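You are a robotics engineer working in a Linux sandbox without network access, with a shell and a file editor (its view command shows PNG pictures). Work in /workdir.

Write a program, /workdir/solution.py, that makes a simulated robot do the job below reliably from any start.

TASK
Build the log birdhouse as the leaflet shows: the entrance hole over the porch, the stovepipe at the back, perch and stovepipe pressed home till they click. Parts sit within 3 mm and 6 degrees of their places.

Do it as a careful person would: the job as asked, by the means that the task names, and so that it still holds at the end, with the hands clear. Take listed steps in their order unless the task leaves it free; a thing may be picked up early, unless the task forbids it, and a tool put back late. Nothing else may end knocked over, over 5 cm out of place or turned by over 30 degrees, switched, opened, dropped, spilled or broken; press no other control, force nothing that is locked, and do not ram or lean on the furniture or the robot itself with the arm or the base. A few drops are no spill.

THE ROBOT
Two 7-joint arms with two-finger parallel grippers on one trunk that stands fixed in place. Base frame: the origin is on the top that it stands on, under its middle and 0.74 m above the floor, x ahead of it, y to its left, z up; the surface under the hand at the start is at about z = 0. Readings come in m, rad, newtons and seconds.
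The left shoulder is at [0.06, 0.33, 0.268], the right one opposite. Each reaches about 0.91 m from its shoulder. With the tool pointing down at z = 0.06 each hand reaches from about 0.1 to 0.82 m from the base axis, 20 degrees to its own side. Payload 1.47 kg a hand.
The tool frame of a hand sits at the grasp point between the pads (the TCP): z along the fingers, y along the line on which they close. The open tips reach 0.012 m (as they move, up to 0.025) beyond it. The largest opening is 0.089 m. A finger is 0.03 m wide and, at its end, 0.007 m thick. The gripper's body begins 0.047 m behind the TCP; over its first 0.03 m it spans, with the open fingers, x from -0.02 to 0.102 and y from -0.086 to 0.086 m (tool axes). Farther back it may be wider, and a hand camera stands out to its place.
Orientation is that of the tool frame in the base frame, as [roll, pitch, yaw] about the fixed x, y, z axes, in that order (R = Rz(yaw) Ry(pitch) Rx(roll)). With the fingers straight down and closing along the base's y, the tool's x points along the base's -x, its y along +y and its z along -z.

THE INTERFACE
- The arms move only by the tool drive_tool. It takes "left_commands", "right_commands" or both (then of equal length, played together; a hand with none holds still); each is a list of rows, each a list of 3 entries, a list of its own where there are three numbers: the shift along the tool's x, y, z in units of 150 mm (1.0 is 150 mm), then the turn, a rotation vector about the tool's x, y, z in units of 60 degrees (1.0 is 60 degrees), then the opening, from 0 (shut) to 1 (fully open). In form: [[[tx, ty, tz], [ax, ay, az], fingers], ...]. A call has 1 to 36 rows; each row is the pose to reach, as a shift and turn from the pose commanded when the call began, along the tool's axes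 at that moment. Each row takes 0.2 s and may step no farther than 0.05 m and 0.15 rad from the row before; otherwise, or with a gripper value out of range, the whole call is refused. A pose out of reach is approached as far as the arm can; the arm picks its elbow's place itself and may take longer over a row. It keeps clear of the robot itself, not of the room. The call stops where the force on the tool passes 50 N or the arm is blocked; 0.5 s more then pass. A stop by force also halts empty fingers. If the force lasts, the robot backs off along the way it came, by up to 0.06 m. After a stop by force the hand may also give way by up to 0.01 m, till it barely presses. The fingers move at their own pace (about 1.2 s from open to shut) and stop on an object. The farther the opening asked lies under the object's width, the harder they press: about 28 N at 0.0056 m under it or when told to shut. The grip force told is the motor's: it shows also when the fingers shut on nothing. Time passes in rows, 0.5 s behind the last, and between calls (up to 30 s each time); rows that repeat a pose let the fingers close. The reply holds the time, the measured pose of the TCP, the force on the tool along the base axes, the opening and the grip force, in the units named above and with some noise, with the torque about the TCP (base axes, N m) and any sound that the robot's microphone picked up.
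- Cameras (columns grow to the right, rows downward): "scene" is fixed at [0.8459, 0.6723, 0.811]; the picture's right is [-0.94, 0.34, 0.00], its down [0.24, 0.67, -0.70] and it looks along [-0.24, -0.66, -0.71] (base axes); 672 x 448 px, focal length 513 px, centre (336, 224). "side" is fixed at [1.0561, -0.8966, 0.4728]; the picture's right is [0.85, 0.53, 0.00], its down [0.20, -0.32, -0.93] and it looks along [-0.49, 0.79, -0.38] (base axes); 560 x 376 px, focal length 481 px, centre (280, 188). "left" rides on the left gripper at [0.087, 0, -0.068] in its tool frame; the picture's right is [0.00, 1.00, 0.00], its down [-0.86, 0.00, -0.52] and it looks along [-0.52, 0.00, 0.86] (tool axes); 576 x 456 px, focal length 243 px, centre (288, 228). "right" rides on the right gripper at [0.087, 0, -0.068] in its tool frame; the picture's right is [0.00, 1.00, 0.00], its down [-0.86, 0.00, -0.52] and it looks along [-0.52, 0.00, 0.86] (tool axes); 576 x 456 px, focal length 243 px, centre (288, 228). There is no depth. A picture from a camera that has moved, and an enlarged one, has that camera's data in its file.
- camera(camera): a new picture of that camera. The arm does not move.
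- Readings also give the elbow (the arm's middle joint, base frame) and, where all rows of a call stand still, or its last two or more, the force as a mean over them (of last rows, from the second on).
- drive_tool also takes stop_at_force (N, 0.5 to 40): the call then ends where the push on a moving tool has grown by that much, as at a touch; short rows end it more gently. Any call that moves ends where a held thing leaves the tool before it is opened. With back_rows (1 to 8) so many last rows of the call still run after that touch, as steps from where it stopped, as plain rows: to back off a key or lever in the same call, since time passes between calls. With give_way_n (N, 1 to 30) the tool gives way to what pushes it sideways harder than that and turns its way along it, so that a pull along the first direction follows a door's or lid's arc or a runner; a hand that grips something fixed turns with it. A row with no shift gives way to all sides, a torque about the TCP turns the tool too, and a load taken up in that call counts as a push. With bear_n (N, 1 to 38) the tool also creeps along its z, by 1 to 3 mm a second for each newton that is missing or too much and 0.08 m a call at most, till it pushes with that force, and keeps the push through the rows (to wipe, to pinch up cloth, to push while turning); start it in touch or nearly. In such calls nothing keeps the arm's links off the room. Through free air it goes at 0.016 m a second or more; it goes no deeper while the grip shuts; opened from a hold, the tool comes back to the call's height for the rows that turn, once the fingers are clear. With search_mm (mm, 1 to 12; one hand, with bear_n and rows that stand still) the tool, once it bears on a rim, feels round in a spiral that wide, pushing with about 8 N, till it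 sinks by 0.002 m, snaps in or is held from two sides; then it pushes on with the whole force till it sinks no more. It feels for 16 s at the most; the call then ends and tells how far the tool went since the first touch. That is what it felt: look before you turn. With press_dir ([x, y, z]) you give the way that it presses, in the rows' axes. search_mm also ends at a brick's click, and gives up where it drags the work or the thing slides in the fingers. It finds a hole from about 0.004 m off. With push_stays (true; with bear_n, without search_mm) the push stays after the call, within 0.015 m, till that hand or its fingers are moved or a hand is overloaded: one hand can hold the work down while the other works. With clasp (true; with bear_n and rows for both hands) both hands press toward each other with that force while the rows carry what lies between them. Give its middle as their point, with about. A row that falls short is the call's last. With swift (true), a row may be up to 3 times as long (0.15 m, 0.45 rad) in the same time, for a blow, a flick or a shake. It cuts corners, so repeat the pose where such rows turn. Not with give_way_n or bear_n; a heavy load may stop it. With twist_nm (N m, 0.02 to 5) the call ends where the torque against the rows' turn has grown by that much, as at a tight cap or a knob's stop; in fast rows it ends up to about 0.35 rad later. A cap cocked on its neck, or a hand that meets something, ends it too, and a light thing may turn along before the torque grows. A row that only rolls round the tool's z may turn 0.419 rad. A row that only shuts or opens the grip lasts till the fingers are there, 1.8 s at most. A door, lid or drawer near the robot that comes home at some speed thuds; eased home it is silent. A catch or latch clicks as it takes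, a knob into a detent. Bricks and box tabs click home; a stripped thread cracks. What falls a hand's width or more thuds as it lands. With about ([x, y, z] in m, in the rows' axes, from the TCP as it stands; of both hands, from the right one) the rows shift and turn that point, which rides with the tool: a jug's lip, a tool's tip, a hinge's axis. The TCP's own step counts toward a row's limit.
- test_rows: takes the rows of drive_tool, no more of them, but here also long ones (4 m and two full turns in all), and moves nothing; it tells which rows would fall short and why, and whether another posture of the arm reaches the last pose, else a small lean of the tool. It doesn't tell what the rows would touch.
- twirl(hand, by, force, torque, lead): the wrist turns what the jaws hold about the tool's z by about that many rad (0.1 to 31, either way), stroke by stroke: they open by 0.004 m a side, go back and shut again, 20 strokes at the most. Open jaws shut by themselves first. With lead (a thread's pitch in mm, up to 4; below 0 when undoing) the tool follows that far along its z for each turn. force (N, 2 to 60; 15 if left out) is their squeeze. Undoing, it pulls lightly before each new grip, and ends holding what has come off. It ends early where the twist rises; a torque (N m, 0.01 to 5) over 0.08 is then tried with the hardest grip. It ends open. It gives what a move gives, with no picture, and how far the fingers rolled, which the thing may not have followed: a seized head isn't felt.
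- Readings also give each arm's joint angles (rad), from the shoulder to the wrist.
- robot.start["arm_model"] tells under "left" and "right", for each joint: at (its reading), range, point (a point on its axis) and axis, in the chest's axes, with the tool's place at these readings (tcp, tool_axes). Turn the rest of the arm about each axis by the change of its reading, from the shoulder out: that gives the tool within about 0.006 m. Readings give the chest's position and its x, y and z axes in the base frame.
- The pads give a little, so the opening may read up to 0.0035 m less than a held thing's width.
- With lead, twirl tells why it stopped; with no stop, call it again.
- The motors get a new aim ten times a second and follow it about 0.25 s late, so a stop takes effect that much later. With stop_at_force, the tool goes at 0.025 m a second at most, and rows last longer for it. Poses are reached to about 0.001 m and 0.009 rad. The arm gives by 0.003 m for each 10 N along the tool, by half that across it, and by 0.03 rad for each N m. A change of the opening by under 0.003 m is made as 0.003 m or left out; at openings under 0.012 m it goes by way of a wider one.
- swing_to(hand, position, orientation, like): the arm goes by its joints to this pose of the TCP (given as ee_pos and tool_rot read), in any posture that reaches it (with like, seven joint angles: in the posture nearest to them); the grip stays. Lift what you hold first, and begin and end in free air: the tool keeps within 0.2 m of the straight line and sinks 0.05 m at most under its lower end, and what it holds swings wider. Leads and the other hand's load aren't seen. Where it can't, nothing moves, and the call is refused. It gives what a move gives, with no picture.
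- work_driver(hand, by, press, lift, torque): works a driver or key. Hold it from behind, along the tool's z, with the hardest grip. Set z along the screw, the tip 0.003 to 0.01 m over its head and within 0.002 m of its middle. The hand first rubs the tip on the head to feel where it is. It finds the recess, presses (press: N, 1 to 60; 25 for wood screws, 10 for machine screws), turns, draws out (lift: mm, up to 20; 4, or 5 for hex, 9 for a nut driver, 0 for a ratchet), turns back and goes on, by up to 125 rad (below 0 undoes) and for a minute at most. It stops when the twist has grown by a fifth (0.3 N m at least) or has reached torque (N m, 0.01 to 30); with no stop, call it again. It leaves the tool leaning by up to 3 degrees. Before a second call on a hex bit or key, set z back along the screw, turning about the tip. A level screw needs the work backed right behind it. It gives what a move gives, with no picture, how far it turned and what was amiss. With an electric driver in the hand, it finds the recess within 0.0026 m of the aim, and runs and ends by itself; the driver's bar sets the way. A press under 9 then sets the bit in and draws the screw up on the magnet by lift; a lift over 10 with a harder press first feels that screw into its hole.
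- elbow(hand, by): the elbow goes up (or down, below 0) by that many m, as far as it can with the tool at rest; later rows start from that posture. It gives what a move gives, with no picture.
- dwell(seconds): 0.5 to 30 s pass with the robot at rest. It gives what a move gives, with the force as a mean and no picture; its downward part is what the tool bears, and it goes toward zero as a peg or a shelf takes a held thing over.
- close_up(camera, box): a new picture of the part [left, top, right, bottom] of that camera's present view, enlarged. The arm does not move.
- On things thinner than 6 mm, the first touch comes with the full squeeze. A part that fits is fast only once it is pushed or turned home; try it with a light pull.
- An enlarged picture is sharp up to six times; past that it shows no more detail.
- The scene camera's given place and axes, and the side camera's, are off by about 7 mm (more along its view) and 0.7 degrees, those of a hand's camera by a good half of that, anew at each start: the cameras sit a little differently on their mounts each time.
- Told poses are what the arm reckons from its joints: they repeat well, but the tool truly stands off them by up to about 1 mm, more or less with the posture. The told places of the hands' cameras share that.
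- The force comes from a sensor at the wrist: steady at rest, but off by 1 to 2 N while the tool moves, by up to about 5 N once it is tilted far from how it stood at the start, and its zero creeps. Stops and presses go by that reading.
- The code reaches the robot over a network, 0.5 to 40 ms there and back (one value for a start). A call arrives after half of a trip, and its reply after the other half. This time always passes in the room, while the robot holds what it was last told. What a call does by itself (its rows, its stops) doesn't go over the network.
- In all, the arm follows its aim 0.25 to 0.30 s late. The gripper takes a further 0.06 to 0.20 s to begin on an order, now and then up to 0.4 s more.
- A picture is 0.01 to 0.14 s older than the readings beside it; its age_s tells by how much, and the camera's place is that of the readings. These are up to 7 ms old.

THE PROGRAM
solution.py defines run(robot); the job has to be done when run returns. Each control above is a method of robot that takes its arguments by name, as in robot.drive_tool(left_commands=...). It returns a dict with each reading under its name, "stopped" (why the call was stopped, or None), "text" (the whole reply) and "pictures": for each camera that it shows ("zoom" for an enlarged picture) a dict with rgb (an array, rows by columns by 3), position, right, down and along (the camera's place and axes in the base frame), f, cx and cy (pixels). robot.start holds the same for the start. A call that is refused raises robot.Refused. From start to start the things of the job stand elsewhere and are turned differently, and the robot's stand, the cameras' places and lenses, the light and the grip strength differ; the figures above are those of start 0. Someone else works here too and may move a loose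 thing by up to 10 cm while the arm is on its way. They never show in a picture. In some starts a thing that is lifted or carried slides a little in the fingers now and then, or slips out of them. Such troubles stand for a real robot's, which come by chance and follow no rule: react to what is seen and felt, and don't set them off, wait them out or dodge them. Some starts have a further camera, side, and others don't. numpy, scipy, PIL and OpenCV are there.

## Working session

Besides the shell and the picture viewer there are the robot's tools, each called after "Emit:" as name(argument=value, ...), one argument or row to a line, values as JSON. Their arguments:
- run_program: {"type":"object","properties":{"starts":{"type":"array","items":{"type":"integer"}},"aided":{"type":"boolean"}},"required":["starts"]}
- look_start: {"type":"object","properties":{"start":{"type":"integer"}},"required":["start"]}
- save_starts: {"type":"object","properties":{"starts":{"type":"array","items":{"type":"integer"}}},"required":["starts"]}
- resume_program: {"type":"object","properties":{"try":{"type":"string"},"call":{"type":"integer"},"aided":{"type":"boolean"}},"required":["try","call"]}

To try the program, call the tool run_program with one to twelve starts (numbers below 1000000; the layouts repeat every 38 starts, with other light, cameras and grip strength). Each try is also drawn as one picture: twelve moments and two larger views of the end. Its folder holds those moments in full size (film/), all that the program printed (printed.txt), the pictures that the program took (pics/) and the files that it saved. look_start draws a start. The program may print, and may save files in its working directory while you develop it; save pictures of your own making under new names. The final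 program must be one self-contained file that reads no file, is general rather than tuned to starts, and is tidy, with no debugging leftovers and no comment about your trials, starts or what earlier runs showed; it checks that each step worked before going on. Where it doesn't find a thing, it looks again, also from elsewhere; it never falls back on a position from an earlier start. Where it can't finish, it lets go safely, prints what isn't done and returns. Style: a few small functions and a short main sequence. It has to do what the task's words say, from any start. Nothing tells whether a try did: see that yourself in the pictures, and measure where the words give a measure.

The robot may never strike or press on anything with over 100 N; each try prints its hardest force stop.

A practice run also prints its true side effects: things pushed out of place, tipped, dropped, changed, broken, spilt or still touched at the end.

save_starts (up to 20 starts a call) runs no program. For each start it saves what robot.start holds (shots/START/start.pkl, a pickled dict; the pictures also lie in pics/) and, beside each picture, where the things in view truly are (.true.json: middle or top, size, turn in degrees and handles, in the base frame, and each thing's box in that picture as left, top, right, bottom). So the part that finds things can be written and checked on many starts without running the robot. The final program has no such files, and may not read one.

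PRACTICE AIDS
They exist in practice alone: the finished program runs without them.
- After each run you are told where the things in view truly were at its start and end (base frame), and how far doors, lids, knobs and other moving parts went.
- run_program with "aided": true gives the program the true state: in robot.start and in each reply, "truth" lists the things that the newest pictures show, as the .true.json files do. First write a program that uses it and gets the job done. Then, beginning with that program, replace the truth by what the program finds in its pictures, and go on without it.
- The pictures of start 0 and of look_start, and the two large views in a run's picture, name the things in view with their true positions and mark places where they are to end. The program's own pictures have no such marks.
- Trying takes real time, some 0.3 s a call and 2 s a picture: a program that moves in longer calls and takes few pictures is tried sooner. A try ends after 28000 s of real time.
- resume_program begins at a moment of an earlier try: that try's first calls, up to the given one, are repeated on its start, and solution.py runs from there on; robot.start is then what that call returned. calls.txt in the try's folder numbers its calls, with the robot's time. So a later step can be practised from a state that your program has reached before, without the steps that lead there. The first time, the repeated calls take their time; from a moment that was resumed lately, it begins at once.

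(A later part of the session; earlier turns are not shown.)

```bash
cd /workdir; cat src/d_plan.py src/e_bench.py
```

```text
# ---------------------------------------------------------------- planning grasps

CORNER, CELLS = np.array([60, -760]), (860, 1520)


def heights(solids):
    """A map, in cells of 1 mm, of how high sets of points reach."""
    grid = np.zeros(CELLS, np.float32)
    for points in solids:
        np.maximum.at(grid, cells_of(points), points[:, 2].astype(np.float32))
    return grid


def cells_of(points):
    return tuple(np.clip(points[..., k] - (CORNER[k] - 0.5), 0, CELLS[k] - 1).astype(np.int32) for k in (0, 1))


def widen(grid, radius):
    return cv2.dilate(grid, cv2.getStructuringElement(cv2.MORPH_ELLIPSE * (radius < 10), (2 * radius + 1,) * 2))


def relief(parts):
    return heights(carry(part.pose, part_skin(part.kind, 1.5)) for part in parts)


def ground(base):
    grid = np.zeros(CELLS, np.float32)
    for corners in (carry(base.pose, corners) for corners in JIG):
        rim = cv2.convexHull(np.rint(corners[:, :2] - CORNER)[:, ::-1].astype(np.int32))
        cv2.fillConvexPoly(grid, rim, corners[:, 2].mean())
    return grid


class Clutter:
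    """What stands in a hand's way, and the poses in which grasps have been tried."""

    def __init__(self, floor, parts, tried):
        things, self.tried = relief(parts), tried
        self.margins = [(widen(np.maximum(floor + over, things + beside * (things > 0)), beside), cost)
                        for beside, over, cost in ((1, -1.3, np.inf), (1, 0.3, 3), (3, 0.3, 2), (6, 1.8, 0.6))]

    def cost(self, arm, tools, width, opening):
        """How awkward each of these poses is for the arm and its hand."""
        cost = arm.postures(tools)[1] if len(tools) else np.zeros(0)
        reached = np.isfinite(cost)
        points = carry(tools[reached].astype(np.float32), hand_skin(width, opening))
        cells = cells_of(points)
        for grid, penalty in self.margins:
            cost[reached] += np.where((grid[cells] > points[..., 2]).any(1), penalty, 0)
        for pose in self.tried:
            cost += 3 * ((norm(tools[:, :3, 3] - pose[:3, 3], axis=1) < 15) & (tools[:, :3, 2] @ pose[:3, 2] > 0.99))
        free = np.isfinite(cost)
        if free.any():
            drawn_back = np.r_[shift(z=110) @ tools[free], tools[free] @ shift(z=-BACK)]
            cost[free] += 0.2 * arm.postures(drawn_back)[1].reshape(2, -1).sum(0)
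        return cost


@functools.cache
def hand_planes(gap):
    return [np.float32(ConvexHull(corners).equations - (0, 0, 0, 4 * (k > 7)))
            for k, (corners, _) in enumerate(hand(gap))]


def within_hand(points, gap, margin=0):
    """Whether any of these points, in the tool's frame, lies within the margin of a hand."""
    return any(((planes[:, :3] @ points.T + planes[:, 3:]).max(0) < margin).any() for planes in hand_planes(gap))


class Grip:
    """A way to hold a part across this width. Its axes have x along the line gripped and z toward the hand.

    The choices are the places along that line, the fingers' reaches below it, the hand's pitches along it and
    its leans across it, each with the best first. The pads have to touch the part over the shortest length.
    """

    def __init__(self, kind, width, axes, choices, shortest=5):
        self.kind, self.width, self.axes, self.choices, self.shortest = kind, width, axes, choices, shortest

    def length(self, grasp):
        """The length over which the pads would touch the part; below zero if they can't."""
        tip = fingertip(self.width)
        points = carry(inv(grasp).astype(np.float32), part_skin(self.kind, 1 if self.kind == 'stovepipe' else 2.5))
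        points = points[points[:, 2] < tip + 0.5]
        if within_hand(points, self.width + 2):
            return -1
        between = points[(np.abs(points[:, 0]) < 15) & (points[:, 2] > tip - 39)]
        touching = [between[side * between[:, 1] > self.width / 2 - 0.8, 0] for side in (-1, 1)]
        return min(np.ptp(line) if len(line) else -1 for line in touching)

    def grasps(self):
        """The costs of the tool's poses in the part's frame that hold it, and these poses, cheapest first."""
        (places, reaches, pitches, _), found = self.choices, []
        for place, reach, pitch, lean, flip in itertools.product(*self.choices, (0, 180)):
            grasp = (self.axes @ shift(place) @ turn('x', lean) @ shift(z=4 - reach) @ turn('y', pitch)
                     @ shift(-11 * np.sign(pitch)) @ turn('z', flip) @ DOWN @ shift(z=4 - fingertip(self.width)))
            length = self.length(grasp)
            cost = (abs(place - places[0]) / 25 + abs(pitch - pitches[0]) / 25 + 0.5 * reaches.index(reach)
                    + abs(lean) / (1.5 if self.kind == 'sill' else 12) + 3 * ramp(length, 16, 5)
                    + 1.5 * (self.kind == 'stovepipe' and flip > 0))
            if length >= self.shortest:
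                found.append((cost, grasp))
        found.sort(key=lambda choice: choice[0])
        return np.array([cost for cost, _ in found]), np.array([grasp for _, grasp in found])


def both(*sizes):
    return (0,) + tuple(size * sign for size in sizes for sign in (1, -1))


ACROSS = turn('z', 90)
SLANTS = (45, 35, 55, 25, 0, 15, -15, -30)
GRIPS = [
    Grip('log', 22, shift(), (both(10, 20, 32, 55), (8, 5.5, 3), both(15, 30), both(8, 15, 21))),
    Grip('sill', 22, shift(), (both(10, 20, 35, 55), (-0.7, -2), both(12, 25, 40), both(5, 10, 15))),
    Grip('sill', 22, DOWN, (both(20, 35)[::-1], (6, 4), both(20, 40), both(5))),
    Grip('gable', 10, shift(z=48), (both(12, 25, 35), (12, 4, 22), both(15, 30, 45), both())),
    Grip('gable', 77.8, shift(z=28.4) @ turn('x', -90), (both(), (3, 1.5), both(15, 30), both()), 0),
    Grip('roof', 16, shift(z=80), (both(15, 30), (5,), both(15, 30), both())),
    Grip('perch', 14, shift(), ((30, 38, 22, 46, 14, 54, 6), (6.5, 4), SLANTS, both(10))),
    Grip('perch', 80.5, shift(30.55) @ ACROSS, (both(6), (5, 3), both(20), both()), 0),
    Grip('stovepipe', 16, shift(), ((9, 12, 6, 15, 3, 0, -4, -8), (6, 4.5), SLANTS, both(10))),
    Grip('stovepipe', 36.2, shift(18.1) @ ACROSS, (both(6), (5, 3), both(20), both()), 0),
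]


def roll(pose):
    return (np.degrees(np.arctan2(pose[2, 1], pose[2, 2])) + 90) % 180 - 90


def unrolled(pose):
    return pose @ turn('x', -np.degrees(np.arctan2(pose[2, 1], pose[2, 2])))


class Move:
    """Which arm takes a part with which grip, grasp and opening, and to which pose.

    A move that puts the part in has its seat; one that passes it on has the other hand's move to follow.
    """

    def __init__(self, cost, arm, part, grip, grasp, opening, goal=None):
        self.cost, self.arm, self.part, self.grip, self.grasp = cost, arm, part, grip, grasp
        self.opening, self.origin, self.goal, self.seat, self.sequel = opening, part.pose, goal, None, None


def pickups(arm, part, clutter, batch=60):
    """Batches of the grasps that are free where the part lies: least own cost, costs, grip, grasps and opening."""
    upright = turn('x', -roll(part.pose) * (part.kind == 'log'))
    for grip in GRIPS:
        if grip.kind == part.kind and (part.pose @ upright @ grip.axes)[2, 2] > 0.5:
            costs, choices = grip.grasps
            for first, play in itertools.product(range(0, len(costs), batch), (10, 5)):
                own, some = costs[first:first + batch], upright @ choices[first:first + batch]
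                cost = own + (play < 10) + clutter.cost(arm, part.pose @ some, grip.width, grip.width + play)
                free = np.isfinite(cost)
                yield own[0], cost[free], grip, some[free], grip.width + play


def can_grip(arms, part, clutter):
    return any(len(batch[1]) for arm in arms for batch in pickups(arm, part, clutter))


def cheapest(arms, part, goals, clutter, limit=30):
    """The best way, if any, to bring the part to one of the goals, which come as pairs of cost and pose."""
    best, poses = None, np.array([pose for _, pose in goals])
    for arm in arms:
        for least, costs, grip, some, opening in pickups(arm, part, clutter):
            if least + 1 > limit:
                break
            some, costs = some[costs < limit], costs[costs < limit]
            there = clutter.cost(arm, (poses[None] @ some[:, None]).reshape(-1, 4, 4), grip.width, grip.width + 6)
            total = there.reshape(len(some), len(goals)) + costs[:, None] + [cost for cost, _ in goals]
            if total.size and total.min() < limit:
                which, goal = np.unravel_index(total.argmin(), total.shape)
                limit, best = total.min(), Move(total.min(), arm, part, grip, some[which], opening, poses[goal])
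    return best


def clash(first, second):
    """Whether two hands that hold the same part would come too near each other."""
    return any(within_hand(carry(inv(one.grasp) @ other.grasp, hand_skin(other.grip.width, other.opening)), gap, 6)
               for one, other in ((first, second), (second, first)) for gap in (one.grip.width, one.opening))


def meet(giving, taking, clutter):
    """Completes a move that passes a part on with the handiest pose in which the two hands face each other."""
    across = giving.grasp[:3, 2] - taking.grasp[:3, 2]
    pose = frame(rotation=Rotation.align_vectors([(0, taking.arm.side, 0)], [across])[0].as_matrix())
    poses = np.array([shift(630, 0, 220) @ turn('z', yaw) @ turn('y', spin) @ pose
                      for yaw in both(25) for spin in range(0, 360, 20)])
    costs = sum(move.cost + clutter.cost(move.arm, poses @ move.grasp, move.grip.width, move.opening)
                for move in (giving, taking))
    move = Move(costs.min(), giving.arm, giving.part, giving.grip, giving.grasp, giving.opening, poses[costs.argmin()])
    move.sequel = taking
    return move


def turn_over(arms, part, clutter):
    """A move, if any, that passes an overturned part to the other hand, which takes it the usual way."""
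    usual, moves = next(grip for grip in GRIPS if grip.kind == part.kind), []
    for giver, taker in (arms, arms[::-1]):
        givings = [Move(cost, giver, part, grip, grasp, opening) for _, costs, grip, some, opening
                   in pickups(giver, part, clutter) for cost, grasp in zip(costs, some)]
        takings = [Move(cost, taker, part, usual, grasp @ shift(z=3), usual.width + 14)
                   for cost, grasp in zip(*usual.grasps)]
        for giving in sorted(givings, key=lambda move: move.cost)[:8]:
            fitting = (taking for taking in takings if not clash(giving, taking))
            moves += [meet(giving, taking, clutter) for taking in itertools.islice(fitting, 8)]
    return min((move for move in moves if move.cost < 30), key=lambda move: move.cost, default=None)


def seats(kind, pose):
    """The poses in which a hand may leave a part that belongs at this one, with their costs."""
    if kind in PLUGS:
        ways = [pose @ turn('x', angle) for angle in range(0, 360, 20)]
    else:
        ways = [pose] if kind == 'roof' else [pose, pose @ turn('z', 180)]
    return [(cost, shift(z=drop) @ way) for way in ways for cost, drop in ((0, 0), (2, 4))]


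PLUGS = ('perch', 'stovepipe')
UPRIGHT = turn('y', -90)
COURSES, EAVES = 0.5 + 10.9 * np.arange(7), 77.3
STEPS = ([('perch', shift(PORCH) @ UPRIGHT), ('sill', shift(y=PIN)), ('sill', shift(y=-PIN))]
         + [('log', shift(side, 0, COURSES[course]) @ ACROSS if course % 2 else shift(0, side, COURSES[course]))
            for course in range(1, 7) for side in (PIN, -PIN)]
         + [('entrance gable', shift(PIN, 0, EAVES) @ ACROSS), ('plain gable', shift(-PIN, 0, EAVES) @ ACROSS),
            ('roof', shift(z=EAVES)), ('stovepipe', shift(PEG, 0, RIDGE) @ UPRIGHT)])


# ---------------------------------------------------------------- the workbench

KIT = ['roof', 'gable', 'gable'] + ['log'] * 12 + ['sill', 'sill', 'perch', 'stovepipe']
LOOKOUTS = [(440, 400), (640, 400), (640, 190), (440, 190), (440, -190), (640, -190), (640, -400), (440, -400)]
# The height of each part's origin over what it lies on, and its pitch there.
LYING = {'roof': (0.7, 0), 'gable': (10.8, 0), 'log': (10.8, 0), 'sill': (0, 0), 'perch': (6.8, -2.7),
         'stovepipe': (6.4, -7.4)}


class Bench:
    """What the robot knows of the table, and its ways of moving and looking there."""

    def __init__(self, robot):
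        self.arms, self.refusal = [Arm(robot, name) for name in ('left', 'right')], robot.Refused
        self.base, self.fixed, self.parts, self.lost, self.tried = None, [], [], [], []
        self.floor, self.working, self.handling = np.zeros(CELLS, np.float32), None, None

    def others(self, part=None):
        return self.fixed + [other for other in self.parts if other is not part]

    def loose(self):
        return [part for part in self.parts if not part.placed]

    def clutter(self, *leaving):
        return Clutter(self.floor, [part for part in self.others() if part not in leaving], self.tried)

    def bed(self, kind):
        """The part from which this kind's seat is reckoned."""
        return next(part for part in self.parts if part.kind == 'roof') if kind == 'stovepipe' else self.base

    def missing(self):
        return list((Counter(KIT) - Counter(part.kind for part in self.parts)).elements())

    def lose(self, part):
        part.placed = False
        self.parts.remove(part)
        self.lost.append(part)

    # Moving.

    def skyline(self, load):
        """The height to keep over. It allows for loose parts that have been shifted, and for any not yet found."""
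        standing = widen(np.maximum(self.floor, relief(self.others(load))), 28)
        loose = widen(relief([part for part in self.loose() if part is not load]), 110)
        return np.maximum(np.maximum(standing, loose), 110 if self.missing() else 32) + 10

    def travel(self, arm, goal, move=None, opening=None):
        """Takes the hand, and the part that it moves, over everything to the goal or to right above it."""
        if self.working not in (None, arm):
            self.park()
        self.working, points = arm, hand_skin(10, 88 if arm.gap > 40 else 40)
        if move:
            points = np.r_[points, carry(inv(move.grasp), part_skin(move.part.kind, 5))]
        arm.cross(goal, points, self.skyline(move and move.part))
        arm.move([arm.aim], opening, rest=1)

    def park(self):
        if self.working:
            self.travel(self.working, self.working.parking)
        self.working = None

    # Looking.

    def look(self, target, distance, bearings, elevation=68, arms=None):
        """A picture of the target from the handiest of these bearings; None if the hands can get to none."""
        poses = np.array([viewpoint(target, distance, bearing, elevation) for bearing in bearings])
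        choices = []
        for arm in arms or self.arms:
            joints, strain = arm.postures(poses)
            effort = strain + 0.2 * np.abs(joints - arm.joints).max(1) + (arm is not self.working) / 2
            choices += [(cost - arm.side * target[1] / 150, arm, pose) for cost, pose in zip(effort, poses) if cost < 6]
        if not choices:
            return None
        _, arm, pose = min(choices, key=lambda choice: choice[0])
        self.travel(arm, pose)
        return arm.picture()

    def scan(self, targets, bearing):
        views = [self.look((x, y, 0), 310, [np.sign(y) * bearing], 85)
                 or self.look((x, y, 0), 310, range(0, 360, 45), 75) for x, y in targets]
        return [view for view in views if view]

    def find_missing(self, views=()):
        """Looks where parts were last seen, then over the whole table from several sides, till all are found."""
        places = [part.pose[:2, 3] + side * np.array([40, 70]) for part in self.lost for side in (-1, 1)]
        views = list(views)
        for targets, bearing in [(places, 90)] + [(LOOKOUTS, bearing) for bearing in (-90, 0, 150)]:
            views += self.scan(targets, bearing)
            self.doubt(views)
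            for kinds in views and (('roof', 'gable', 'log'), ('sill', 'perch', 'stovepipe')):
                wanted = [kind for kind in self.missing() if kind in kinds]
                found = search(wanted, views, self.others(), hints=self.lost)
                self.parts += found
                for part in found:
                    self.refine(part, best_views(views, part.pose[:3, 3]))
            if not self.missing():
                break
        self.lost = []

    def doubt(self, views):
        """Gives up as lost the loose parts that are plainly not where they were."""
        for view in views:
            view.cover(self.others())
        for part in self.loose():
            near = [view for view in best_views(views, part.pose[:3, 3], 3) if overlooks(view, part.pose[:3, 3])]
            if near and len(marks(part.shape, part.pose, near)) >= 40:
                pose = align(part.shape, part.pose, near, np.multiply(SPREAD[part.kind], 0.25))
                if support(part.shape, pose, near) < 0.4:
                    self.lose(part)

    def lying(self, part, x, y, yaw):
        """The pose in which the part would lie at this place; a sill may slope over the edge of the board."""
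        (height, pitch), place = LYING[part.kind], shift(x, y) @ turn('z', yaw)
        if part.kind != 'sill':
            return shift(z=self.floor[cells_of(place[:3, 3])] + height) @ place @ turn('y', pitch)
        sole = level(np.linspace(-70, 70, 71), np.linspace(-11, 11, 12), 1).reshape(-1, 3)
        along, across, z = linprog((0, 0, 1), -sole, -self.floor[cells_of(carry(place, sole))], bounds=(None, None)).x
        return place @ twist(np.r_[0, 0, z, np.degrees(np.arctan([across, -along, 0]))])

    def refine(self, part, views):
        """Measures a loose part afresh, as lying flat if the views allow that. Returns whether it is there."""
        for view in views:
            view.cover(self.others(part))
        shape, rolls = part.shape, part.kind == 'log'
        free = align(shape, part.pose, views, np.multiply(SPREAD[part.kind], 0.3), (10, 6, 4, 3, 2))
        flat = self.lying(part, *free[:2, 3], heading(free))
        tries = [(0, (6, 4, 3, 2, 1.5))] + [(y, (3, 2, 1.5)) for y in both(3, 6)]
        lies = [max((align(shape, flat @ shift(y=y), views, (3, 3, 0.3, 0.1, 0.1, 3), reaches) for y, reaches in tries),
                    key=lambda pose: evidence(shape, pose, views))]
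        lies += [align(shape, flat @ over, views, (3, 3, 0.3, 8, 0.1, 3), axes=inv(over))
                 for over in [turn('x', roll(free))] * rolls + ROLLED.get(part.kind, [])]
        scores = [evidence(shape, pose, views) for pose in lies]
        scores[:2] = [score + share * (30 + abs(score)) for score, share in zip(scores, (0.15, 0.08 * rolls))]
        flat = lies[np.argmax(scores)]
        even = np.ptp(self.floor[cells_of(carry(flat, part_skin(part.kind, 9) * (1, 0.1 if rolls else 1, 1)))]) < 1
        part.pose = max((support(shape, flat, views) + (0.25 if even else 0.03), 1, flat),
                        (support(shape, free, views), 0, free))[2]
        if rolls:
            part.pose = unrolled(part.pose) @ turn('x', roll(part.pose))
        return support(shape, part.pose, views) > 0.5

    def side_views(self, part):
        """Slanting pictures of both faces of a gable or of the roof."""
        yaw = heading(part.pose)
        views = [self.look(part.pose[:3, 3] + (0, 0, 50), 230, [yaw + side + k for k in (0, 20, -20)], 52)
                 for side in (90, -90)]
        views = [view for view in views if view]
        if not (views and self.refine(part, views)):
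            self.lose(part)
            raise Trouble(f'the {part.kind} is not where it was')
        return views


def entrance(gable, views):
    """How much the gable's face changes along its grain where the entrance hole would be, in all of the views."""
    changes = []
    for view in views:
        side = np.sign(carry(inv(gable.pose), view.camera[None, :3, 3])[0, 1])
        face = carry(gable.pose, level(np.linspace(-18, 18, 9), np.arange(18, 42), 4.9 * side)[..., [0, 2, 1]])
        if view.shows(face, 0).mean() > 0.9:
            changes.append(norm(np.diff(np.log(pixels(view.rgb, view.project(face)) + 20), 2, axis=0), axis=2).mean())
    return min(changes, default=0.18)


def find_base(bench):
    """The base's pose, roughly."""
    for y, bearing in ((0, 90), (0, -90), (80, 0), (-80, 180)):
        view = bench.look((490, y, 40), 240, [bearing], 72, bench.arms[:1])
        if view:
            view.arm.board_colour = board_colour([view])
            for base in search(['base'], [view], [], ((380, 580), (-160, 160))):
                if support(base.shape, base.pose, [view]) > 0.7:
                    return shift(*base.pose[:2, 3], RESTING['base']) @ turn('z', heading(base.pose))
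    raise Trouble('the base was not found')


def mount(views, lens, base, reaches):
    """The camera's pose on the hand and the base's pose, near the given ones, that agree with the views."""
    def scene(values):
        return [(v, v.tool @ lens @ twist(values[:6]), SHAPES['base'], base @ twist(values[6:])) for v in views]

    values = settle(scene, (4, 4, 5, 0.6, 0.6, 0.6, 5, 5, 0.1, 0.1, 0.1, 2), reaches)
    return lens @ twist(values[:6]), base @ twist(values[6:])


def calibrate(bench, arm, base):
    """Finds how the hand's camera sits from pictures of the base's pins. Returns the base's pose and the pictures."""
    shape, views, zooms, trials = SHAPES['base'], [], [], []
    for bearing in (90, 0, -90, 180):
        view = bench.look(carry(base, np.array([[20, 0, 35]]))[0], 215, [arm.side * bearing], arms=[arm])
        if view:
            views.append(view)
            zooms.append(arm.close_up(view, carry(base, box((-62, 112), (-62, 62), (0, 90)))))
    base = align(shape, base, views, (6, 6, 0.1, 0.1, 0.1, 3), (14, 10, 8, 6))
    for (x, y), z in itertools.product([(0, 0), (6, 0), (-6, 0), (0, 6), (0, -6)], both(8, 16, 24)):
        arm.lens, pose = mount(views, LENS @ shift(x, y, z), base, (12, 8, 6, 4, 3, 2))
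        trials.append((support(shape, pose, views) - abs(x + y) / 100, arm.lens, pose))
    _, arm.lens, base = max(trials, key=lambda trial: trial[0])
    arm.lens, base = mount(zooms, arm.lens, base, (10, 6, 4, 3, 2, 2))
    if len(zooms) < 3 or support(shape, base, zooms) < 0.6:
        raise Trouble(f'the {arm.name} camera could not be calibrated')
    return base, views


def get_to_know(bench):
    """Finds the base, calibrates both cameras on it, and finds the leaflet and the parts."""
    for arm in bench.arms[::-1]:
        bench.working = arm
        bench.park()
    base, views = find_base(bench), []
    for arm, lookouts in zip(bench.arms, (LOOKOUTS[3::-1], LOOKOUTS[4:])):
        base, own = calibrate(bench, arm, base)
        bench.base = bench.base or Part('base', base)
        arm.shift_by(bench.base.pose[:3, 3] - base[:3, 3])
        own += bench.scan(lookouts, 90)
        arm.board_colour = board_colour(own)
        views += own
    for view in views:
        view.cover([])
    leaflet = Part('leaflet', fit('leaflet', spots('leaflet', views, ((220, 380), (-150, 150)))[0][1], views))
    bench.floor, bench.fixed = ground(bench.base), [bench.base, leaflet]
    for arm in bench.arms:
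        arm.leaflet_top = carry(leaflet.pose, leaflet.shape[0][0][2:4])
    bench.find_missing(views)
```

```bash
cd /workdir; cat src/f_build.py; cat dev/log.py; cat dv.py; cat lg.sh cl.py dev/resume.py dev/x8.py
```

```text
# ---------------------------------------------------------------- choosing the next move

def havens(bench, part, count, shunning=()):
    """For each way round, the roomiest few places on the board to set the part down: pairs of cost and pose."""
    taken = (relief(bench.others(part)) > 0) | (np.abs(bench.floor - bench.base.pose[2, 3] - BOARD) > 1)
    room = cv2.distanceTransform(np.uint8(~taken), cv2.DIST_L2, 3)
    places, found = level(np.arange(390, 680, 10), np.arange(-420, 421, 10), 0).reshape(-1, 3), []
    for yaw in range(0, 360, 30):
        around = room[cells_of(places[:, None] + carry(turn('z', yaw), part_skin(part.kind, 9)))].min(1)
        cost = (3 * ramp(around, 40, 8) + ramp(places[:, 0], 560, 680) + 1e3 * (around < 8)
                + norm(places[:, :2] - part.pose[:2, 3], axis=1) / 300)
        for spot in shunning:
            cost += 6 * ramp(norm(places[:, :2] - spot[:2, 3], axis=1), 200, 100)
        for _ in range(count):
            best = cost.argmin()
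            if cost[best] < 1e3:
                found.append((cost[best], bench.lying(part, *places[best, :2], yaw)))
            cost += 1e3 * (norm(places - places[best], axis=1) < 70)
    return sorted(found, key=lambda haven: haven[0])


def set_downs(kind, places):
    """The poses in which a hand may leave a part at these places; a log may be left rolled."""
    rolls = (0, 30, -30, 55, -55) if kind == 'log' else (0,)
    return [(cost + abs(angle) / 8 + drop / 2, shift(z=drop) @ pose @ turn('x', angle))
            for cost, pose in places for angle in rolls for drop in (0, 4)]


def detour(bench, part, goals, direct):
    """The best move, if any, to a place from which the part's goal is easier to reach than by the direct move."""
    clutter, places, limit = bench.clutter(part), [], direct.cost - 2.5 if direct else 14
    if not can_grip(bench.arms, part, clutter):
        return None
    for cost, pose in havens(bench, part, 3):
        bound = min([limit] + [total + 2 - cost for total, _ in places])
        onward = cheapest(bench.arms, Part(part.kind, pose), goals, clutter, bound)
        if onward:
            places.append((cost + onward.cost, pose))
    places.sort(key=lambda place: place[0])
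    for first in range(0, len(places), 4):
        move = cheapest(bench.arms, part, set_downs(part.kind, places[first:first + 4]), clutter,
                        direct.cost + places[0][0] if direct else 45)
        if move or direct:
            return move
    return None


def clear_way(bench, part, seat):
    """A move, if any, that takes away a loose part which keeps the hand from this one or from its seat."""
    stuck = not can_grip(bench.arms, part, bench.clutter(part))
    spot = part.pose if stuck else seat
    near = sorted((norm(carry(other.pose, part_skin(other.kind, 9)) - spot[:3, 3], axis=1).min(), index, other)
                  for index, other in enumerate(bench.loose()) if other is not part)
    near = [other for distance, _, other in near if distance < 110]
    if stuck and not can_grip(bench.arms, part, bench.clutter(part, *near)):
        return None
    for other in sorted(near, key=lambda other: stuck and not can_grip(bench.arms, part, bench.clutter(part, other))):
        places = havens(bench, other, 1, (part.pose, seat))[:6]
        move = places and cheapest(bench.arms, other, set_downs(other.kind, places), bench.clutter(other))
        if move:
            return move
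    return None


def next_move(bench, parts, seat):
    """A move that seats one of the parts, or else one that prepares for that; None if no grasp serves."""
    parts = sorted(parts, key=lambda part: norm(part.pose[:2, 3] - seat[:2, 3]))
    goals, move = seats(parts[0].kind, seat), None
    if parts[0].overturned:
        return turn_over(bench.arms, parts[0], bench.clutter(parts[0])) or clear_way(bench, parts[0], seat)
    for part in parts:
        move = cheapest(bench.arms, part, goals, bench.clutter(part), move.cost if move else 30) or move
        if move and move.cost < 3.5:
            break
    if move:
        move.seat = seat
    for part in parts:
        if not move or (move.seat is seat and move.part is part and move.cost > 7 + 3 * (part.kind in PLUGS)):
            move = detour(bench, part, goals, move) or move
    for part in parts:
        move = move or clear_way(bench, part, seat)
    return move


# ---------------------------------------------------------------- handling parts

def confirm(bench, move):
    """Makes sure that the part is still where the move was planned for, and corrects for small errors."""
    part, before, view = move.part, move.part.pose, move.arm.picture()
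    view.cover(bench.others(part))
    if len(marks(part.shape, part.pose, [view])) >= 30 and not bench.refine(part, [view]):
        bench.lose(part)
    distance, angle = apart(move.origin, part.pose)
    if bench.lost or distance > 4 or angle > 8:
        raise Trouble(f'the {part.kind} is not where it was')
    if part.kind == 'log':
        move.grasp = turn('x', roll(before) - roll(part.pose)) @ move.grasp


def fetch(bench, move):
    """Grips the part and lifts it a little. A sill is widest at the bottom, so the fingertips feel for the board."""
    arm, part = move.arm, move.part
    bench.tried.append(part.pose @ move.grasp)
    bench.travel(arm, part.pose @ move.grasp @ shift(z=-BACK), opening=move.opening)
    for _ in range(2):
        confirm(bench, move)
        tool = part.pose @ move.grasp
        if apart(arm.aim, tool @ shift(z=-BACK))[0] < 1.5:
            break
        arm.slide(tool @ shift(z=-BACK), rest=2)
    deeper, bench.handling = 3 * (part.kind == 'sill'), move
    if arm.feel(tool @ shift(z=-4), 6) > 1 or arm.feel(tool @ shift(z=deeper), 4, 1) > 2 + deeper:
        raise Trouble(f'the fingers met something beside the {part.kind}')
    arm.grip(0)
    check_grip(move)
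    arm.move(arm.rows(shift(z=12) @ tool, 4), rest=2)
    measure_grasp(bench, move)


def overhangs(bench, sill):
    """Whether the sill slopes over the board's front edge, where it is hard to grip."""
    lying = bench.lying(sill, *sill.pose[:2, 3], heading(sill.pose))
    return lying[0, 3] > bench.base.pose[0, 3] + FRONT - 10 and lying[2, 2] < 0.995


def rakings(sill, edge):
    """Costs and poses for the shut fingers to draw the sill against the board's edge, and then up over it."""
    tips, costs, ways = np.concatenate([corners[corners[:, 2] > 15] for corners, _ in pads(0)]), [], []
    path = [(sill.pose[0, 3] + 21, 3), (edge + 12, 3), (edge + 4, 12), (edge - 14, 12)]
    for pitch, lean, flip in itertools.product(both(20, 30, 40), (0, 5, 10, 20), (0, 180)):
        tool = turn('y', -lean) @ turn('x', pitch) @ turn('z', flip) @ DOWN
        corners = carry(tool, tips)
        tool = shift(-corners[:, 0].min(), -corners[:, 1].mean(), -corners[:, 2].min()) @ tool
        costs.append(abs(pitch) / 30 + lean / 5)
        ways.append([shift(x, sill.pose[1, 3], z) @ tool for x, z in path])
    return np.array(costs), np.array(ways)


def rake(bench, sill):
    """Draws the sill onto the board, if the fingers can get behind it, and finds it there."""
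    (own, ways), clutter = rakings(sill, bench.base.pose[0, 3] + FRONT), bench.clutter(sill)
    costs = own + [clutter.cost(arm, ways.reshape(-1, 4, 4), 0, 1).reshape(-1, 4).max(1) for arm in bench.arms]
    side, best = np.unravel_index(costs.argmin(), costs.shape)
    if costs.min() < 30:
        arm, above = bench.arms[side], ways[best, 0] @ shift(z=-BACK)
        bench.travel(arm, above, opening=0)
        arm.slide(above, rest=2)
        confirm(bench, Move(0, arm, sill, None, None, 0))
        for pose, step in zip(ways[best], (5, 2, 1, 2)):
            if arm.feel(pose, 3.5, step) > 3:
                break
        arm.slide(arm.aim @ shift(z=-BACK))
        bench.lose(sill)
        bench.find_missing()


def gripping(move):
    return move.arm.opening == 0 and -7 < move.arm.gap - move.grip.width < 2.5


def check_grip(move):
    if not gripping(move):
        raise Trouble(f'the {move.part.kind} is not in the fingers')


SLIPS = [np.zeros(6)] + [np.eye(6)[k] * size * sign for k, size in ((0, 4), (0, 9), (2, 4), (4, 5), (4, 12))
                         for sign in (1, -1)]


def measure_grasp(bench, move):
    """Sees how the part sits in the fingers."""
    check_grip(move)
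    arm, shape = move.arm, move.part.shape
    view = arm.picture()
    view.cover([part for part in bench.loose() if part is not move.part])
    pose = view.tool @ inv(move.grasp)
    grasp = inv(move.grip.axes) @ move.grasp
    axes = move.grip.axes @ shift((grasp @ shift(z=18))[0, 3]) @ turn('x', roll(grasp))
    spread = np.array([3, 0.4, 2, 6 if move.part.kind in ('log', 'sill') else 0.3, 3, 0.3])
    kept = align(shape, pose, [view], spread * (0.3, 1, 0.3, 1, 0.3, 1), (3, 2, 1.5), axes)
    slipped = max((align(shape, pose @ axes @ twist(slip) @ inv(axes), [view], spread, reaches, axes)
                   for slip in SLIPS for reaches in ((12, 8, 5, 3, 2), (5, 3, 2))),
                  key=lambda pose: evidence(shape, pose, [view]))
    move.part.pose = slipped if evidence(shape, slipped, [view]) > evidence(shape, kept, [view]) + 7 else kept
    seen = marks(shape, move.part.pose, [view])
    if len(seen) > 40 and seen.mean() < 0.4:
        raise Trouble(f'the {move.part.kind} sits oddly in the fingers')
    move.grasp = inv(move.part.pose) @ view.tool


def hold_over(bench, move, height):
    """Brings the part to this height over its goal, checking how it sits in the fingers."""
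    arm, pose, width = move.arm, shift(z=height) @ move.goal, move.grip.width
    if norm(arm.aim[:2, 3] - (pose @ move.grasp)[:2, 3]) > 15 or apart(arm.aim, pose @ move.grasp)[1] > 5:
        bench.travel(arm, pose @ move.grasp, move)
    else:
        arm.slide(pose @ move.grasp, rest=2)
    for _ in range(4):
        measure_grasp(bench, move)
        lowest = shift(z=6) @ move.goal @ move.grasp
        if np.isinf(bench.clutter(move.part).cost(arm, lowest[None], width, width + 2)[0]):
            raise Trouble(f'the {move.part.kind} has slipped too far in the fingers')
        distance, angle = apart(move.part.pose, pose)
        arm.slide(pose @ move.grasp, rest=2)
        if distance < 2.5 and angle < 2:
            break


def lower(move):
    """Lowers the part till it rests. Returns how high over its goal that is."""
    tool = move.goal @ move.grasp
    if move.arm.feel(shift(z=7) @ tool, 8) < 2:
        move.arm.feel(shift(z=-2.5) @ tool, 4, 1)
    return clearance(move)


def clearance(move):
    return move.arm.tool[2, 3] - (move.goal @ move.grasp)[2, 3]


def let_go(bench, move):
    arm, bench.handling = move.arm, None
    arm.grip(max(arm.gap, move.grip.width) + 6)
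    arm.drive(arm.rows(arm.aim @ shift(z=-BACK)) + [arm.aim @ shift(z=-BACK)] * 2)


def set_down(bench, move):
    """Sets the part down on the board, or the roof on the gables."""
    hold_over(bench, move, 20)
    if lower(move) > 6:
        raise Trouble(f'the {move.part.kind} met something on its way down')
    let_go(bench, move)
    move.part.pose = move.goal


def aim_at_board(bench, move, places):
    """Makes the handiest of these places, or of a few roomy ones, the goal for a part that is already held."""
    places = places + set_downs(move.part.kind, havens(bench, move.part, 2))
    tools = np.array([pose @ move.grasp for _, pose in places])
    costs = bench.clutter(move.part).cost(move.arm, tools, move.grip.width, move.grip.width + 6)
    move.goal = places[np.argmin(costs + [cost for cost, _ in places])][1]


def pass_on(bench, giving):
    """Passes the part to the other hand. Returns that hand's move, which ends on the board."""
    taking, taker = giving.sequel, giving.sequel.arm
    hold_over(bench, giving, 0)
    tool, bench.working = giving.goal @ taking.grasp, taker
    bench.travel(taker, tool @ shift(z=-2 * BACK), opening=taking.opening)
    taker.slide(tool @ shift(z=-2 * BACK))
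    taker.slide(tool @ shift(z=-BACK), rest=2)
    if taker.feel(tool, 5) < 1.5:
        taker.grip(0)
    leaving, staying = (giving, taking) if gripping(taking) else (taking, giving)
    let_go(bench, leaving)
    leaving.arm.slide(leaving.arm.aim @ shift(z=-BACK))
    bench.working, bench.handling = leaving.arm, staying
    bench.park()
    bench.working = staying.arm
    measure_grasp(bench, taking)
    aim_at_board(bench, taking, [])
    return taking


# Where to feel for a hole or a pin: mostly along the camera's line of sight, in which it measures worst.
PROBES = sorted(itertools.product(both(1.6, 3.2, 4.8), both(1.5)), key=lambda probe: np.abs(probe) @ (1, 2.5))


def thread(bench, move):
    """Lowers a sill, log or gable over its two pins."""
    mouth = bench.base.pose[2, 3] + 81 + (0 if move.part.kind == 'sill' else 10.5) - move.goal[2, 3]
    for probe in PROBES[:9]:
        hold_over(bench, move, mouth + 7)
        move.arm.slide(move.goal @ shift(*probe, mouth + 5) @ move.grasp)
        if move.arm.feel(move.goal @ shift(*probe, mouth - 8) @ move.grasp, 3.5, 1.5) < 4:
            break
    else:
        raise Trouble(f'the {move.part.kind} did not go over the pins')
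    move.goal = move.goal @ shift(*probe)
    lower(move)
    for _ in range(2):
        for radius in (1.2, 1.8, 2.4, 1.5, 2.1):
            if clearance(move) > 1.3:
                move.arm.jiggle(radius)
        if clearance(move) < 2.1:
            return let_go(bench, move)
        measure_grasp(bench, move)
    raise Trouble(f'the {move.part.kind} did not go all the way down')


def plug(bench, move):
    """Starts the perch in its hole, or the stovepipe on its peg."""
    move.arm.clicked, slack = False, move.goal[2, 3] - move.seat[2, 3]
    sight = turn('z', heading(move.goal @ move.grasp @ UPRIGHT))
    for probe in PROBES:
        hold_over(bench, move, 14)
        tool = shift(*sight[:2, :2] @ probe) @ move.goal @ move.grasp
        move.arm.slide(shift(z=13 - slack) @ tool, rest=1)
        if move.arm.feel(tool, 6, 1) + slack < 4.5:
            return let_go(bench, move)
    raise Trouble(f'the {move.part.kind} did not find its place')


def press_home(bench, part):
    """Feels with the fingertips whether the perch or the stovepipe stands, and presses on it till it clicks."""
    arm, top = bench.working, carry(part.pose, part_skin(part.kind, 9))[:, 2].max() + fingertip(0)
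    tools = np.array([shift(*part.pose[:2, 3], top) @ turn('z', yaw) @ DOWN for yaw in range(0, 360, 30)])
    tool = tools[bench.clutter(part).cost(arm, tools, 2, 4).argmin()]
    bench.travel(arm, shift(z=20) @ tool, opening=0)
    arm.slide(shift(z=12) @ tool, rest=2)
    standing = arm.feel(shift(z=-4) @ tool, 4, 1) > 0
    for force in (10, 15, 20, 26, 32, 38):
        if standing and not arm.clicked:
            arm.press(force)
    arm.slide(shift(z=BACK) @ tool, rest=2)
    if not standing:
        bench.lose(part)
        raise Trouble(f'the {part.kind} is not in its place')
    if not arm.clicked:
< truncated lines 322-372 >
...e.sequel else move)
    {'roof': set_down, 'perch': plug, 'stovepipe': plug}.get(kind, thread)(bench, move)
    move.part.pose, move.part.placed = seat, True
    return move.part


def check_seat(bench, part):
    """Looks whether the part is in its place, first from where the hand is."""
    views = [bench.working.picture()]
    for bearing in (None, 0, 90):
        if bearing is not None:
            views.append(bench.look(part.pose[:3, 3] + (0, 0, 25), 230, [bearing + k for k in (20, -20, 160, 200)], 58))
        views = [view for view in views if view]
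        for view in views:
            view.cover(bench.others(part))
        pose = align(part.shape, part.pose, views, (1.5, 1.5, 1.5, 1.5, 1.5, 1.5))
        distance, angle = apart(pose, part.pose)
        if support(part.shape, pose, views) > 0.6 and distance < 3 and angle < 5:
            part.pose = pose if part.kind == 'roof' else part.pose
            return
    part.pose, part.placed = pose, False
    if support(part.shape, pose, views) < 0.6:
        bench.lose(part)
    raise Trouble(f'the {part.kind} is not in its place')


def install(bench, name, seat):
    """Puts the named part in, in as many moves and attempts as it takes."""
    part, troubles = None, Counter()
    for _ in range(16):
        try:
            back_out(bench)
            part = part if part and part.placed else advance(bench, name, bench.bed(name).pose @ seat)
            if part:
                return (press_home if part.kind in PLUGS else check_seat)(bench, part)
        except (Trouble, bench.refusal) as trouble:
            print(f'{name}: {trouble}')
            troubles[str(trouble)] += 1
            if troubles[str(trouble)] > 4:
                break
    raise Trouble(f'the {name} could not be put in')


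def withdraw(bench):
    """Sets down what a hand still holds, and takes the hands clear."""
    for step in (back_out, Bench.park):
        try:
            step(bench)
        except (Trouble, bench.refusal) as trouble:
            print(trouble)


def run(robot):
    bench, steps = Bench(robot), list(STEPS)
    try:
        get_to_know(bench)
        while steps:
            install(bench, *steps[0])
            steps.pop(0)
    except (Trouble, robot.Refused) as trouble:
        print(f'Stopped: {trouble}. Not put in: {", ".join(name for name, _ in steps)}.')
    withdraw(bench)
import os,time,traceback,pickle
np.set_printoptions(precision=1,suppress=True,linewidth=170)
_S={'n':0,'clock':0,'calls':0,'t0':time.time()}
_F=open('log.txt','w')
def _p(*a): print('%4d %4.0fs'%(_S['calls'],_S['clock']),*a,flush=True,file=_F)
def _draw(v,items,tag):
    im=v.rgb[...,::-1].astype(np.uint8).copy()
    for sh,T in items:
        for a in outline(v,sh,T):
            for p in a[2]: cv2.circle(im,tuple(np.round(p*16).astype(int).tolist()),9,(255,255,0),-1,cv2.LINE_AA,4)
    cv2.imwrite('d%04d_%s.jpg'%(_S['calls'],tag),im)
class _Rec:
    def __init__(s,robot): s.r=robot;s.start=robot.start;s.Refused=robot.Refused
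    def __getattr__(s,k):
        def f(**kw):
            _S['calls']+=1
            try: r=getattr(s.r,k)(**kw)
            except s.Refused as e: _p('   stop: REFUSED',k,str(e)[:90]);raise
            _S['clock']=r.get('clock',_S['clock'])
            for key in r:
                if 'leant' in key: _p('   !!',key,r['left_joint angles' if 'left' in key else 'right_joint angles']);_S['leant']=_S.get('leant',0)+1
                if 'heard' in key: _p('   !!',key,r[key])
            if k in('swing_to','drive_tool') and 'bench' in _S and _S['bench'].working:
                a=_S['bench'].working;q=np.array(r[a.name+'_joint angles']);rm=a.room(a.chain(q[None])[2])[0]
                if rm<1.08: _p('   room %.2f'%rm,q.tolist())
                if k=='swing_to' and np.abs(q-kw['like']).max()>.5: _p('   unlike',q.tolist(),np.round(kw['like'],2).tolist())
            if r.get('stopped') and 'as much as was asked' not in r['stopped']: _p('   stop:',r['stopped'][11:75])
            if k=='drive_tool' and 'out of reach' in r['text']: _p('   text:',' | '.join(l for l in r['text'].split('\n') if not l.startswith(('left_','right_','chest','clock')))[:500])
            return r
        return f
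def _wrap(owner,name,after):
    get=(lambda:owner[name]) if isinstance(owner,dict) else (lambda:getattr(owner,name))
    f=get()
    def g(*a,**k):
        pre=after(None,None,*a,**k)
        try: r=f(*a,**k)
        except Trouble as e:
            after(pre or (),e,*a,**k);raise
        after(pre or (),r,*a,**k);return r
    owner.__setitem__(name,g) if isinstance(owner,dict) else setattr(owner,name,g)
def _pic(pre,r,arm):
    if pre is not None: _S['view']=r;_S.setdefault('views',[]).append((_S['calls'],arm.name,r.told,r.gap))
def _refine(pre,r,b,part,views):
    if pre is None: return (part.pose,)
    if _S.get('quiet'): return
    _p(' refine',part.kind,r,'sup %.2f'%support(part.shape,part.pose,views),untwist(inv(pre[0])@part.pose),'z %.1f roll %.0f'%(part.pose[2,3],roll(part.pose)));_draw(views[-1],[(part.shape,part.pose)],'refine')
def _mg(pre,r,bench,move,*a):
    if pre is None: return (move.grasp,)
    if move.seat is not None and r is None and norm(move.part.pose[:2,3]-move.goal[:2,3])<6:
        B=_S['bench'].bed(move.part.kind);v=_S['view'];v.cover([p for p in _S['bench'].parts if p.placed and p is not B]+[move.part])
        T=align(B.shape,B.pose,[v],(1.5,1.5,.1,.1,.1,.5),(4,3,2));_p('  bed',(T-B.pose)[:2,3],len(marks(B.shape,T,[v])),'%.2f'%support(B.shape,T,[v]));v.cover([])
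    v=_S['view'];_p(' inhand',r,'gap %.1f'%move.arm.gap,'sup %.2f'%support(move.part.shape,move.part.pose,[v]),'slip',untwist(pre[0]@inv(move.grasp)),'vs goal',move.goal is not None and untwist(inv(move.goal)@move.part.pose));_draw(v,[(move.part.shape,move.part.pose)],'hand')
def _feel(pre,r,arm,goal,*a,**k):
    if pre is not None: _p(' feel',a,'short %.1f'%r if not isinstance(r,Trouble) else r,arm.tool[:3,3]-goal[:3,3],'F',arm.force)
def _fetch(pre,r,b,m):
    if pre is None:
        T=m.part.pose@m.grasp;U=m.goal@m.grasp
        _p('FETCH' if m.seat is not None else 'DETOUR'+('-PASS' if m.sequel else ''),m.part.kind,m.arm.name,'w%.0f'%m.grip.width,'cost %.1f'%m.cost,'at',m.part.pose[:3,3],'to',m.goal[:3,3],'tilt %.0f/%.0f'%(np.degrees(np.arccos(np.clip(-T[2,2],-1,1))),np.degrees(np.arccos(np.clip(-U[2,2],-1,1)))),'G',m.grasp[:3,3],'open',m.opening,'real %.0f'%(time.time()-_S['t0']))
    else: _p(' fetched',r,'gap %.1f'%m.arm.gap,'q3 %.2f'%m.arm.joints[2])
def _lose(pre,r,b,part):
    if pre is None: _p('LOSE',part.kind,part.pose[:3,3]);'view' in _S and _draw(_S['view'],[(part.shape,part.pose)],'lose')
def _fm(pre,r,b,*a):
    _S['quiet']=pre is None
    if pre is not None: _p('FOUND; missing',b.missing(),[(p.kind[:2],*p.pose[:3,3].round().astype(int).tolist(),round(roll(p.pose))) for p in b.parts if p not in pre])
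    else: return list(b.parts)
def _rim(pre,r,g,views):
    if pre is not None: _p(' rim %.2f'%r,g.pose[:2,3])
def _install(pre,r,b,*a):
    if pre is None:
        _S['bench']=b
        pickle.dump(dict(base=b.base.pose,fixed=[(p.kind,p.pose) for p in b.fixed],parts=[(p.kind,p.pose,p.placed) for p in b.parts],working=b.working and b.working.name,
            arms={x.name:(x.lens,x.offset,x.board_colour,x.aim,x.opening,x.gap) for x in b.arms},views=_S['views']),open('state%04d.pkl'%_S['calls'],'wb'))
        _p('STEP',a[0]);_S['views']=_S['views'][-40:]
def _cs(pre,r,b,part):
    if pre is None: return (part.pose,)
    v=_S['view']
    r=align(part.shape,part.pose,[v],(1.5,)*6)
    _p(' seat',untwist(inv(pre[0])@r),'sup %.2f'%support(part.shape,r,[v]));_draw(v,[(part.shape,r)],'seat')
def print(*a,_print=print,**k):
    if not k: _p('PRINT',*a)
    _print(*a,**k)
def _sl(pre,r,arm,goal,*a,**k):
    if pre is not None and TRACK: _p('  slide',arm.tool[:3,3]-goal[:3,3],untwist(arm.tool@inv(goal))[3:])
def _pr(pre,r,arm,*a,**k):
    if pre is not None: _p(' press',a,r,arm.tool[:3,3],arm.force)
TRACK=0
_wrap(Arm,'slide',_sl);_wrap(Arm,'press',_pr);_wrap(Arm,'jiggle',_pr)
_G=globals();_wrap(_G,'check_seat',_cs)
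_wrap(Arm,'picture',_pic);_wrap(Bench,'refine',_refine);_wrap(_G,'measure_grasp',_mg);_wrap(Arm,'feel',_feel);_wrap(_G,'fetch',_fetch);_wrap(Bench,'lose',_lose);_wrap(Bench,'find_missing',_fm);_wrap(_G,'entrance',_rim);_wrap(_G,'install',_install)
_run=run
def run(robot):
    try: _run(_Rec(robot))
    except Exception: traceback.print_exc(file=_F);print(traceback.format_exc()[-100:])
    print('END real %.0f'%(time.time()-_S['t0']),'leant',_S.get('leant',0))
def _rk(pre,r,b,s):
    _p('RAKE' if pre is None else ' raked',s.pose[:3,3],'head %.0f roll %.0f'%(heading(s.pose),roll(s.pose)))
_wrap(_G,'rake',_rk)
import pickle,glob,time,json,sys
from montage import montage
exec(open('/workdir/sol.py').read())
np.set_printoptions(precision=2,suppress=True,linewidth=170)
def data(i):
    f=sorted(glob.glob(f'/workdir/runs/*_start{i}/views.pkl'))[0]
    yb,out=pickle.load(open(f,'rb'))
    class Rb: start=pickle.load(open(f'/workdir/shots/{i}/start.pkl','rb'))
    arms={n:Arm(Rb,n) for n in('left','right')};V={}
    for n,tag,gap,pic,tool in out:
        arms[n].gap=gap;v=View(pic,arms[n]);v.read=tool;V.setdefault((n,tag),[]).append(v)
    return yb,arms,V
def truth(i):
    d=json.load(open(f'/workdir/shots/{i}/pics/000_scene.true.json'));return d['things'] if isinstance(d,dict) else d
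def bgr(v): return v.rgb[...,::-1].astype(np.uint8).copy()
def draw(v,items,crop=None,im=None):
    im=bgr(v) if im is None else im
    P=[a[2] for sh,T in items for a in outline(v,sh,T)]
    if not P: return im if not crop else cv2.resize(im,(crop,crop))
    P=np.concatenate(P)
    if crop:
        c=(P.max(0)+P.min(0))/2;k=min(6,crop/((P.max(0)-P.min(0)).max()+30))
        im=cv2.warpAffine(im,np.array([[k,0,crop/2-k*c[0]],[0,k,crop/2-k*c[1]]]),(crop,crop),flags=cv2.INTER_CUBIC);P=(P-c)*k+crop/2
    for p in P: cv2.circle(im,tuple(np.round(p*16).astype(int).tolist()),10,(255,255,0),-1,cv2.LINE_AA,4)
    return im
STARTS=(0,2,3,4,7,8,9,11,15,16,18)
def calibrated(i):
    yb,arms,V=data(i);base=None
    for n,a in arms.items():
        a.board_colour=board_colour(V[n,'survey'])
        B=align(SHAPES['base'],shift(465,yb,20),V[n,'calib'][:1],(6,6,.1,.1,.1,3),(8,6,4,3,2))
        def scene(p): return [(v,v.tool@a.lens@twist(p[:6]),SHAPES['base'],B@twist(p[6:])) for v in V[n,'calibz']]
        p=settle(scene,[4,4,5,.6,.6,.6,5,5,.1,.1,.1,2],(24,16,10,6,4,3,2,2))
        a.lens=a.lens@twist(p[:6]);B=B@twist(p[6:])
        if base is None: base=B
        a.offset=base[:3,3]-B[:3,3]
    for vs in V.values():
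        for v in vs: v.cover([])
    return base,arms,V
def tpose(t):
    return np.array(t['centre'])*1000,t['yaw'],t['tilt']
def load_state(f,i):
    s=pickle.load(open(f,'rb'))
    class Rb: start=pickle.load(open(f'/workdir/shots/{i%38}/start.pkl','rb'));Refused=KeyError
    b=Bench(Rb);b.fixed=[Part(k,p) for k,p in s['fixed']];b.base=b.fixed[0];b.floor=ground(b.base)
    for k,p,pl in s['parts']:
        q=Part(k,p);q.placed=pl;b.parts.append(q)
    for a in b.arms:
        a.leaflet_top=carry(b.fixed[1].pose,b.fixed[1].shape[0][0][2:4]);a.lens,a.offset,a.board_colour=s['arms'][a.name][:3]
    return b

def run_views(run,b):
    """call number -> View, for the pictures up to the last state file"""
    s=pickle.load(open(sorted(glob.glob(run+'/state*.pkl'))[-1],'rb'));out={};A={a.name:a for a in b.arms}
    for f in glob.glob(run+'/pics/*_left.json')+glob.glob(run+'/pics/*_right.json'):
        d=json.load(open(f));n=f.split('_')[-1][:-5];d['rgb']=np.zeros((456,576,3),np.uint8)
        t=View(d,A[n]).told
        for c,nm,told,gap in s['views']:
            if nm==n and c not in out and np.abs(told-t).max()<1e-3:
                d['rgb']=cv2.imread(f[:-5]+'.png')[...,::-1];A[n].gap=gap;out[c]=View(d,A[n]);break
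    return out
def pic_view(run,b,call,gap=25):
    """the View taken at this call (numbered as in log.txt of a whole run)"""
    cs=[int(l.split()[0]) for l in open(run+'/calls.txt') if l.split()[-1] in('camera','close_up')]
    fs=sorted((f for f in glob.glob(run+'/pics/*.json') if not f.split('/')[-1].startswith('000')),key=lambda f:int(f.split('/')[-1].split('_')[0]))
    f=fs[len(fs)-len(cs)+cs.index(call)];d=json.load(open(f));d['rgb']=cv2.imread(f[:-5]+'.png')[...,::-1]
    a=b.arms[f.endswith('right.json')];a.gap=gap;return View(d,a)
def last_state(run): return load_state(sorted(glob.glob(run+'/state*'))[-1],int(run.split('start')[-1]))
#!/bin/bash
# brief view of a try's log
for d in "$@"; do echo "== $d"; grep -v "^ *File\|^    [ a-z~^]*[a-z~^]\|Traceback" $d/log.txt | grep "DETOUR\|PRINT\|LOSE\|!!\|stop\|text\|FOUND; missing \['\|room\|unlike\|press\|rim\|Error" | cut -c1-170 | uniq -f2 | head -${N:-30}; done
import re,sys
for R in sys.argv[1:]:
    out=[];step=None;last=None;j=0
    for l in open(R+'/log.txt'):
        if 'STEP' in l or 'END' in l:
            if step and last is not None and step not in('perch','stovepipe'): out.append('%s%.1f%s'%(step[0],last-2.5,'j'*j)+seat)
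            step=l.split()[-1];last=None;j=0;seat=''
        m=re.search(r'feel \(4, 1\) short \S+ \[\s*\S+\s+\S+\s+(\S+?)\s*\]',l)
        if m: last=float(m[1])
        if ' press (' in l: j+=1
        m=re.search(r' seat \[\s*\S+\s+\S+\s+(\S+)',l)
        if m: seat='(%s)'%m[1]
    print(R[5:],' '.join(out))
import pickle
np.set_printoptions(precision=1,suppress=True,linewidth=170)
def resumed(robot,f,i):
    s=pickle.load(open('/workdir/'+f,'rb'));now=robot.start
    class Rb:
        start=pickle.load(open(f'/workdir/shots/{i%38}/start.pkl','rb'));Refused=robot.Refused
    b=Bench(Rb);b.fixed=[Part(k,p) for k,p in s['fixed']];b.base=b.fixed[0];b.floor=ground(b.base)
    for k,p,pl in s['parts']:
        q=Part(k,p);q.placed=pl;b.parts.append(q)
    for a in b.arms:
        a.robot=robot
        a.leaflet_top=carry(b.fixed[1].pose,b.fixed[1].shape[0][0][2:4]);a.lens,a.offset,a.board_colour=s['arms'][a.name][:3]
        a.read(now);a.aim=a.tool;a.opening=a.gap
    b.working=next((a for a in b.arms if a.name==s['working']),None)
    return b
def shot(robot,point,name,half=110,cam='scene'):
    p=robot.camera(camera=cam)['pictures'][cam] if cam not in shot.c else shot.c[cam];shot.c[cam]=p
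    d=np.array(point)/1000-p['position'];z=d@p['along'];u,v=p['cx']+p['f']*(d@p['right'])/z,p['cy']+p['f']*(d@p['down'])/z;h=half/1000/z*p['f']
    q=robot.close_up(camera=cam,box=[int(u-h*1.5),int(v-h),int(u+h*1.5),int(v+h)])['pictures']['zoom']
    cv2.imwrite(name+'.jpg',np.ascontiguousarray(q['rgb'][...,::-1]))
shot.c={}
def run(robot):
    R=_Rec(robot);b=resumed(R,'runs/040_start0/state0067.pkl',0);_S['bench']=b;_S['views']=[]
    f=Arm.feel
    def feel(arm,*a):
        r=f(arm,*a);shot(R,(705,0,10),'s%03d'%_S['calls'],50,'side');return r
    Arm.feel=feel
    try: rake(b,max((p for p in b.parts if p.kind=='sill'),key=lambda p:p.pose[0,3]))
    except Trouble as e: print(e)
    print('leant',_S.get('leant',0))
```

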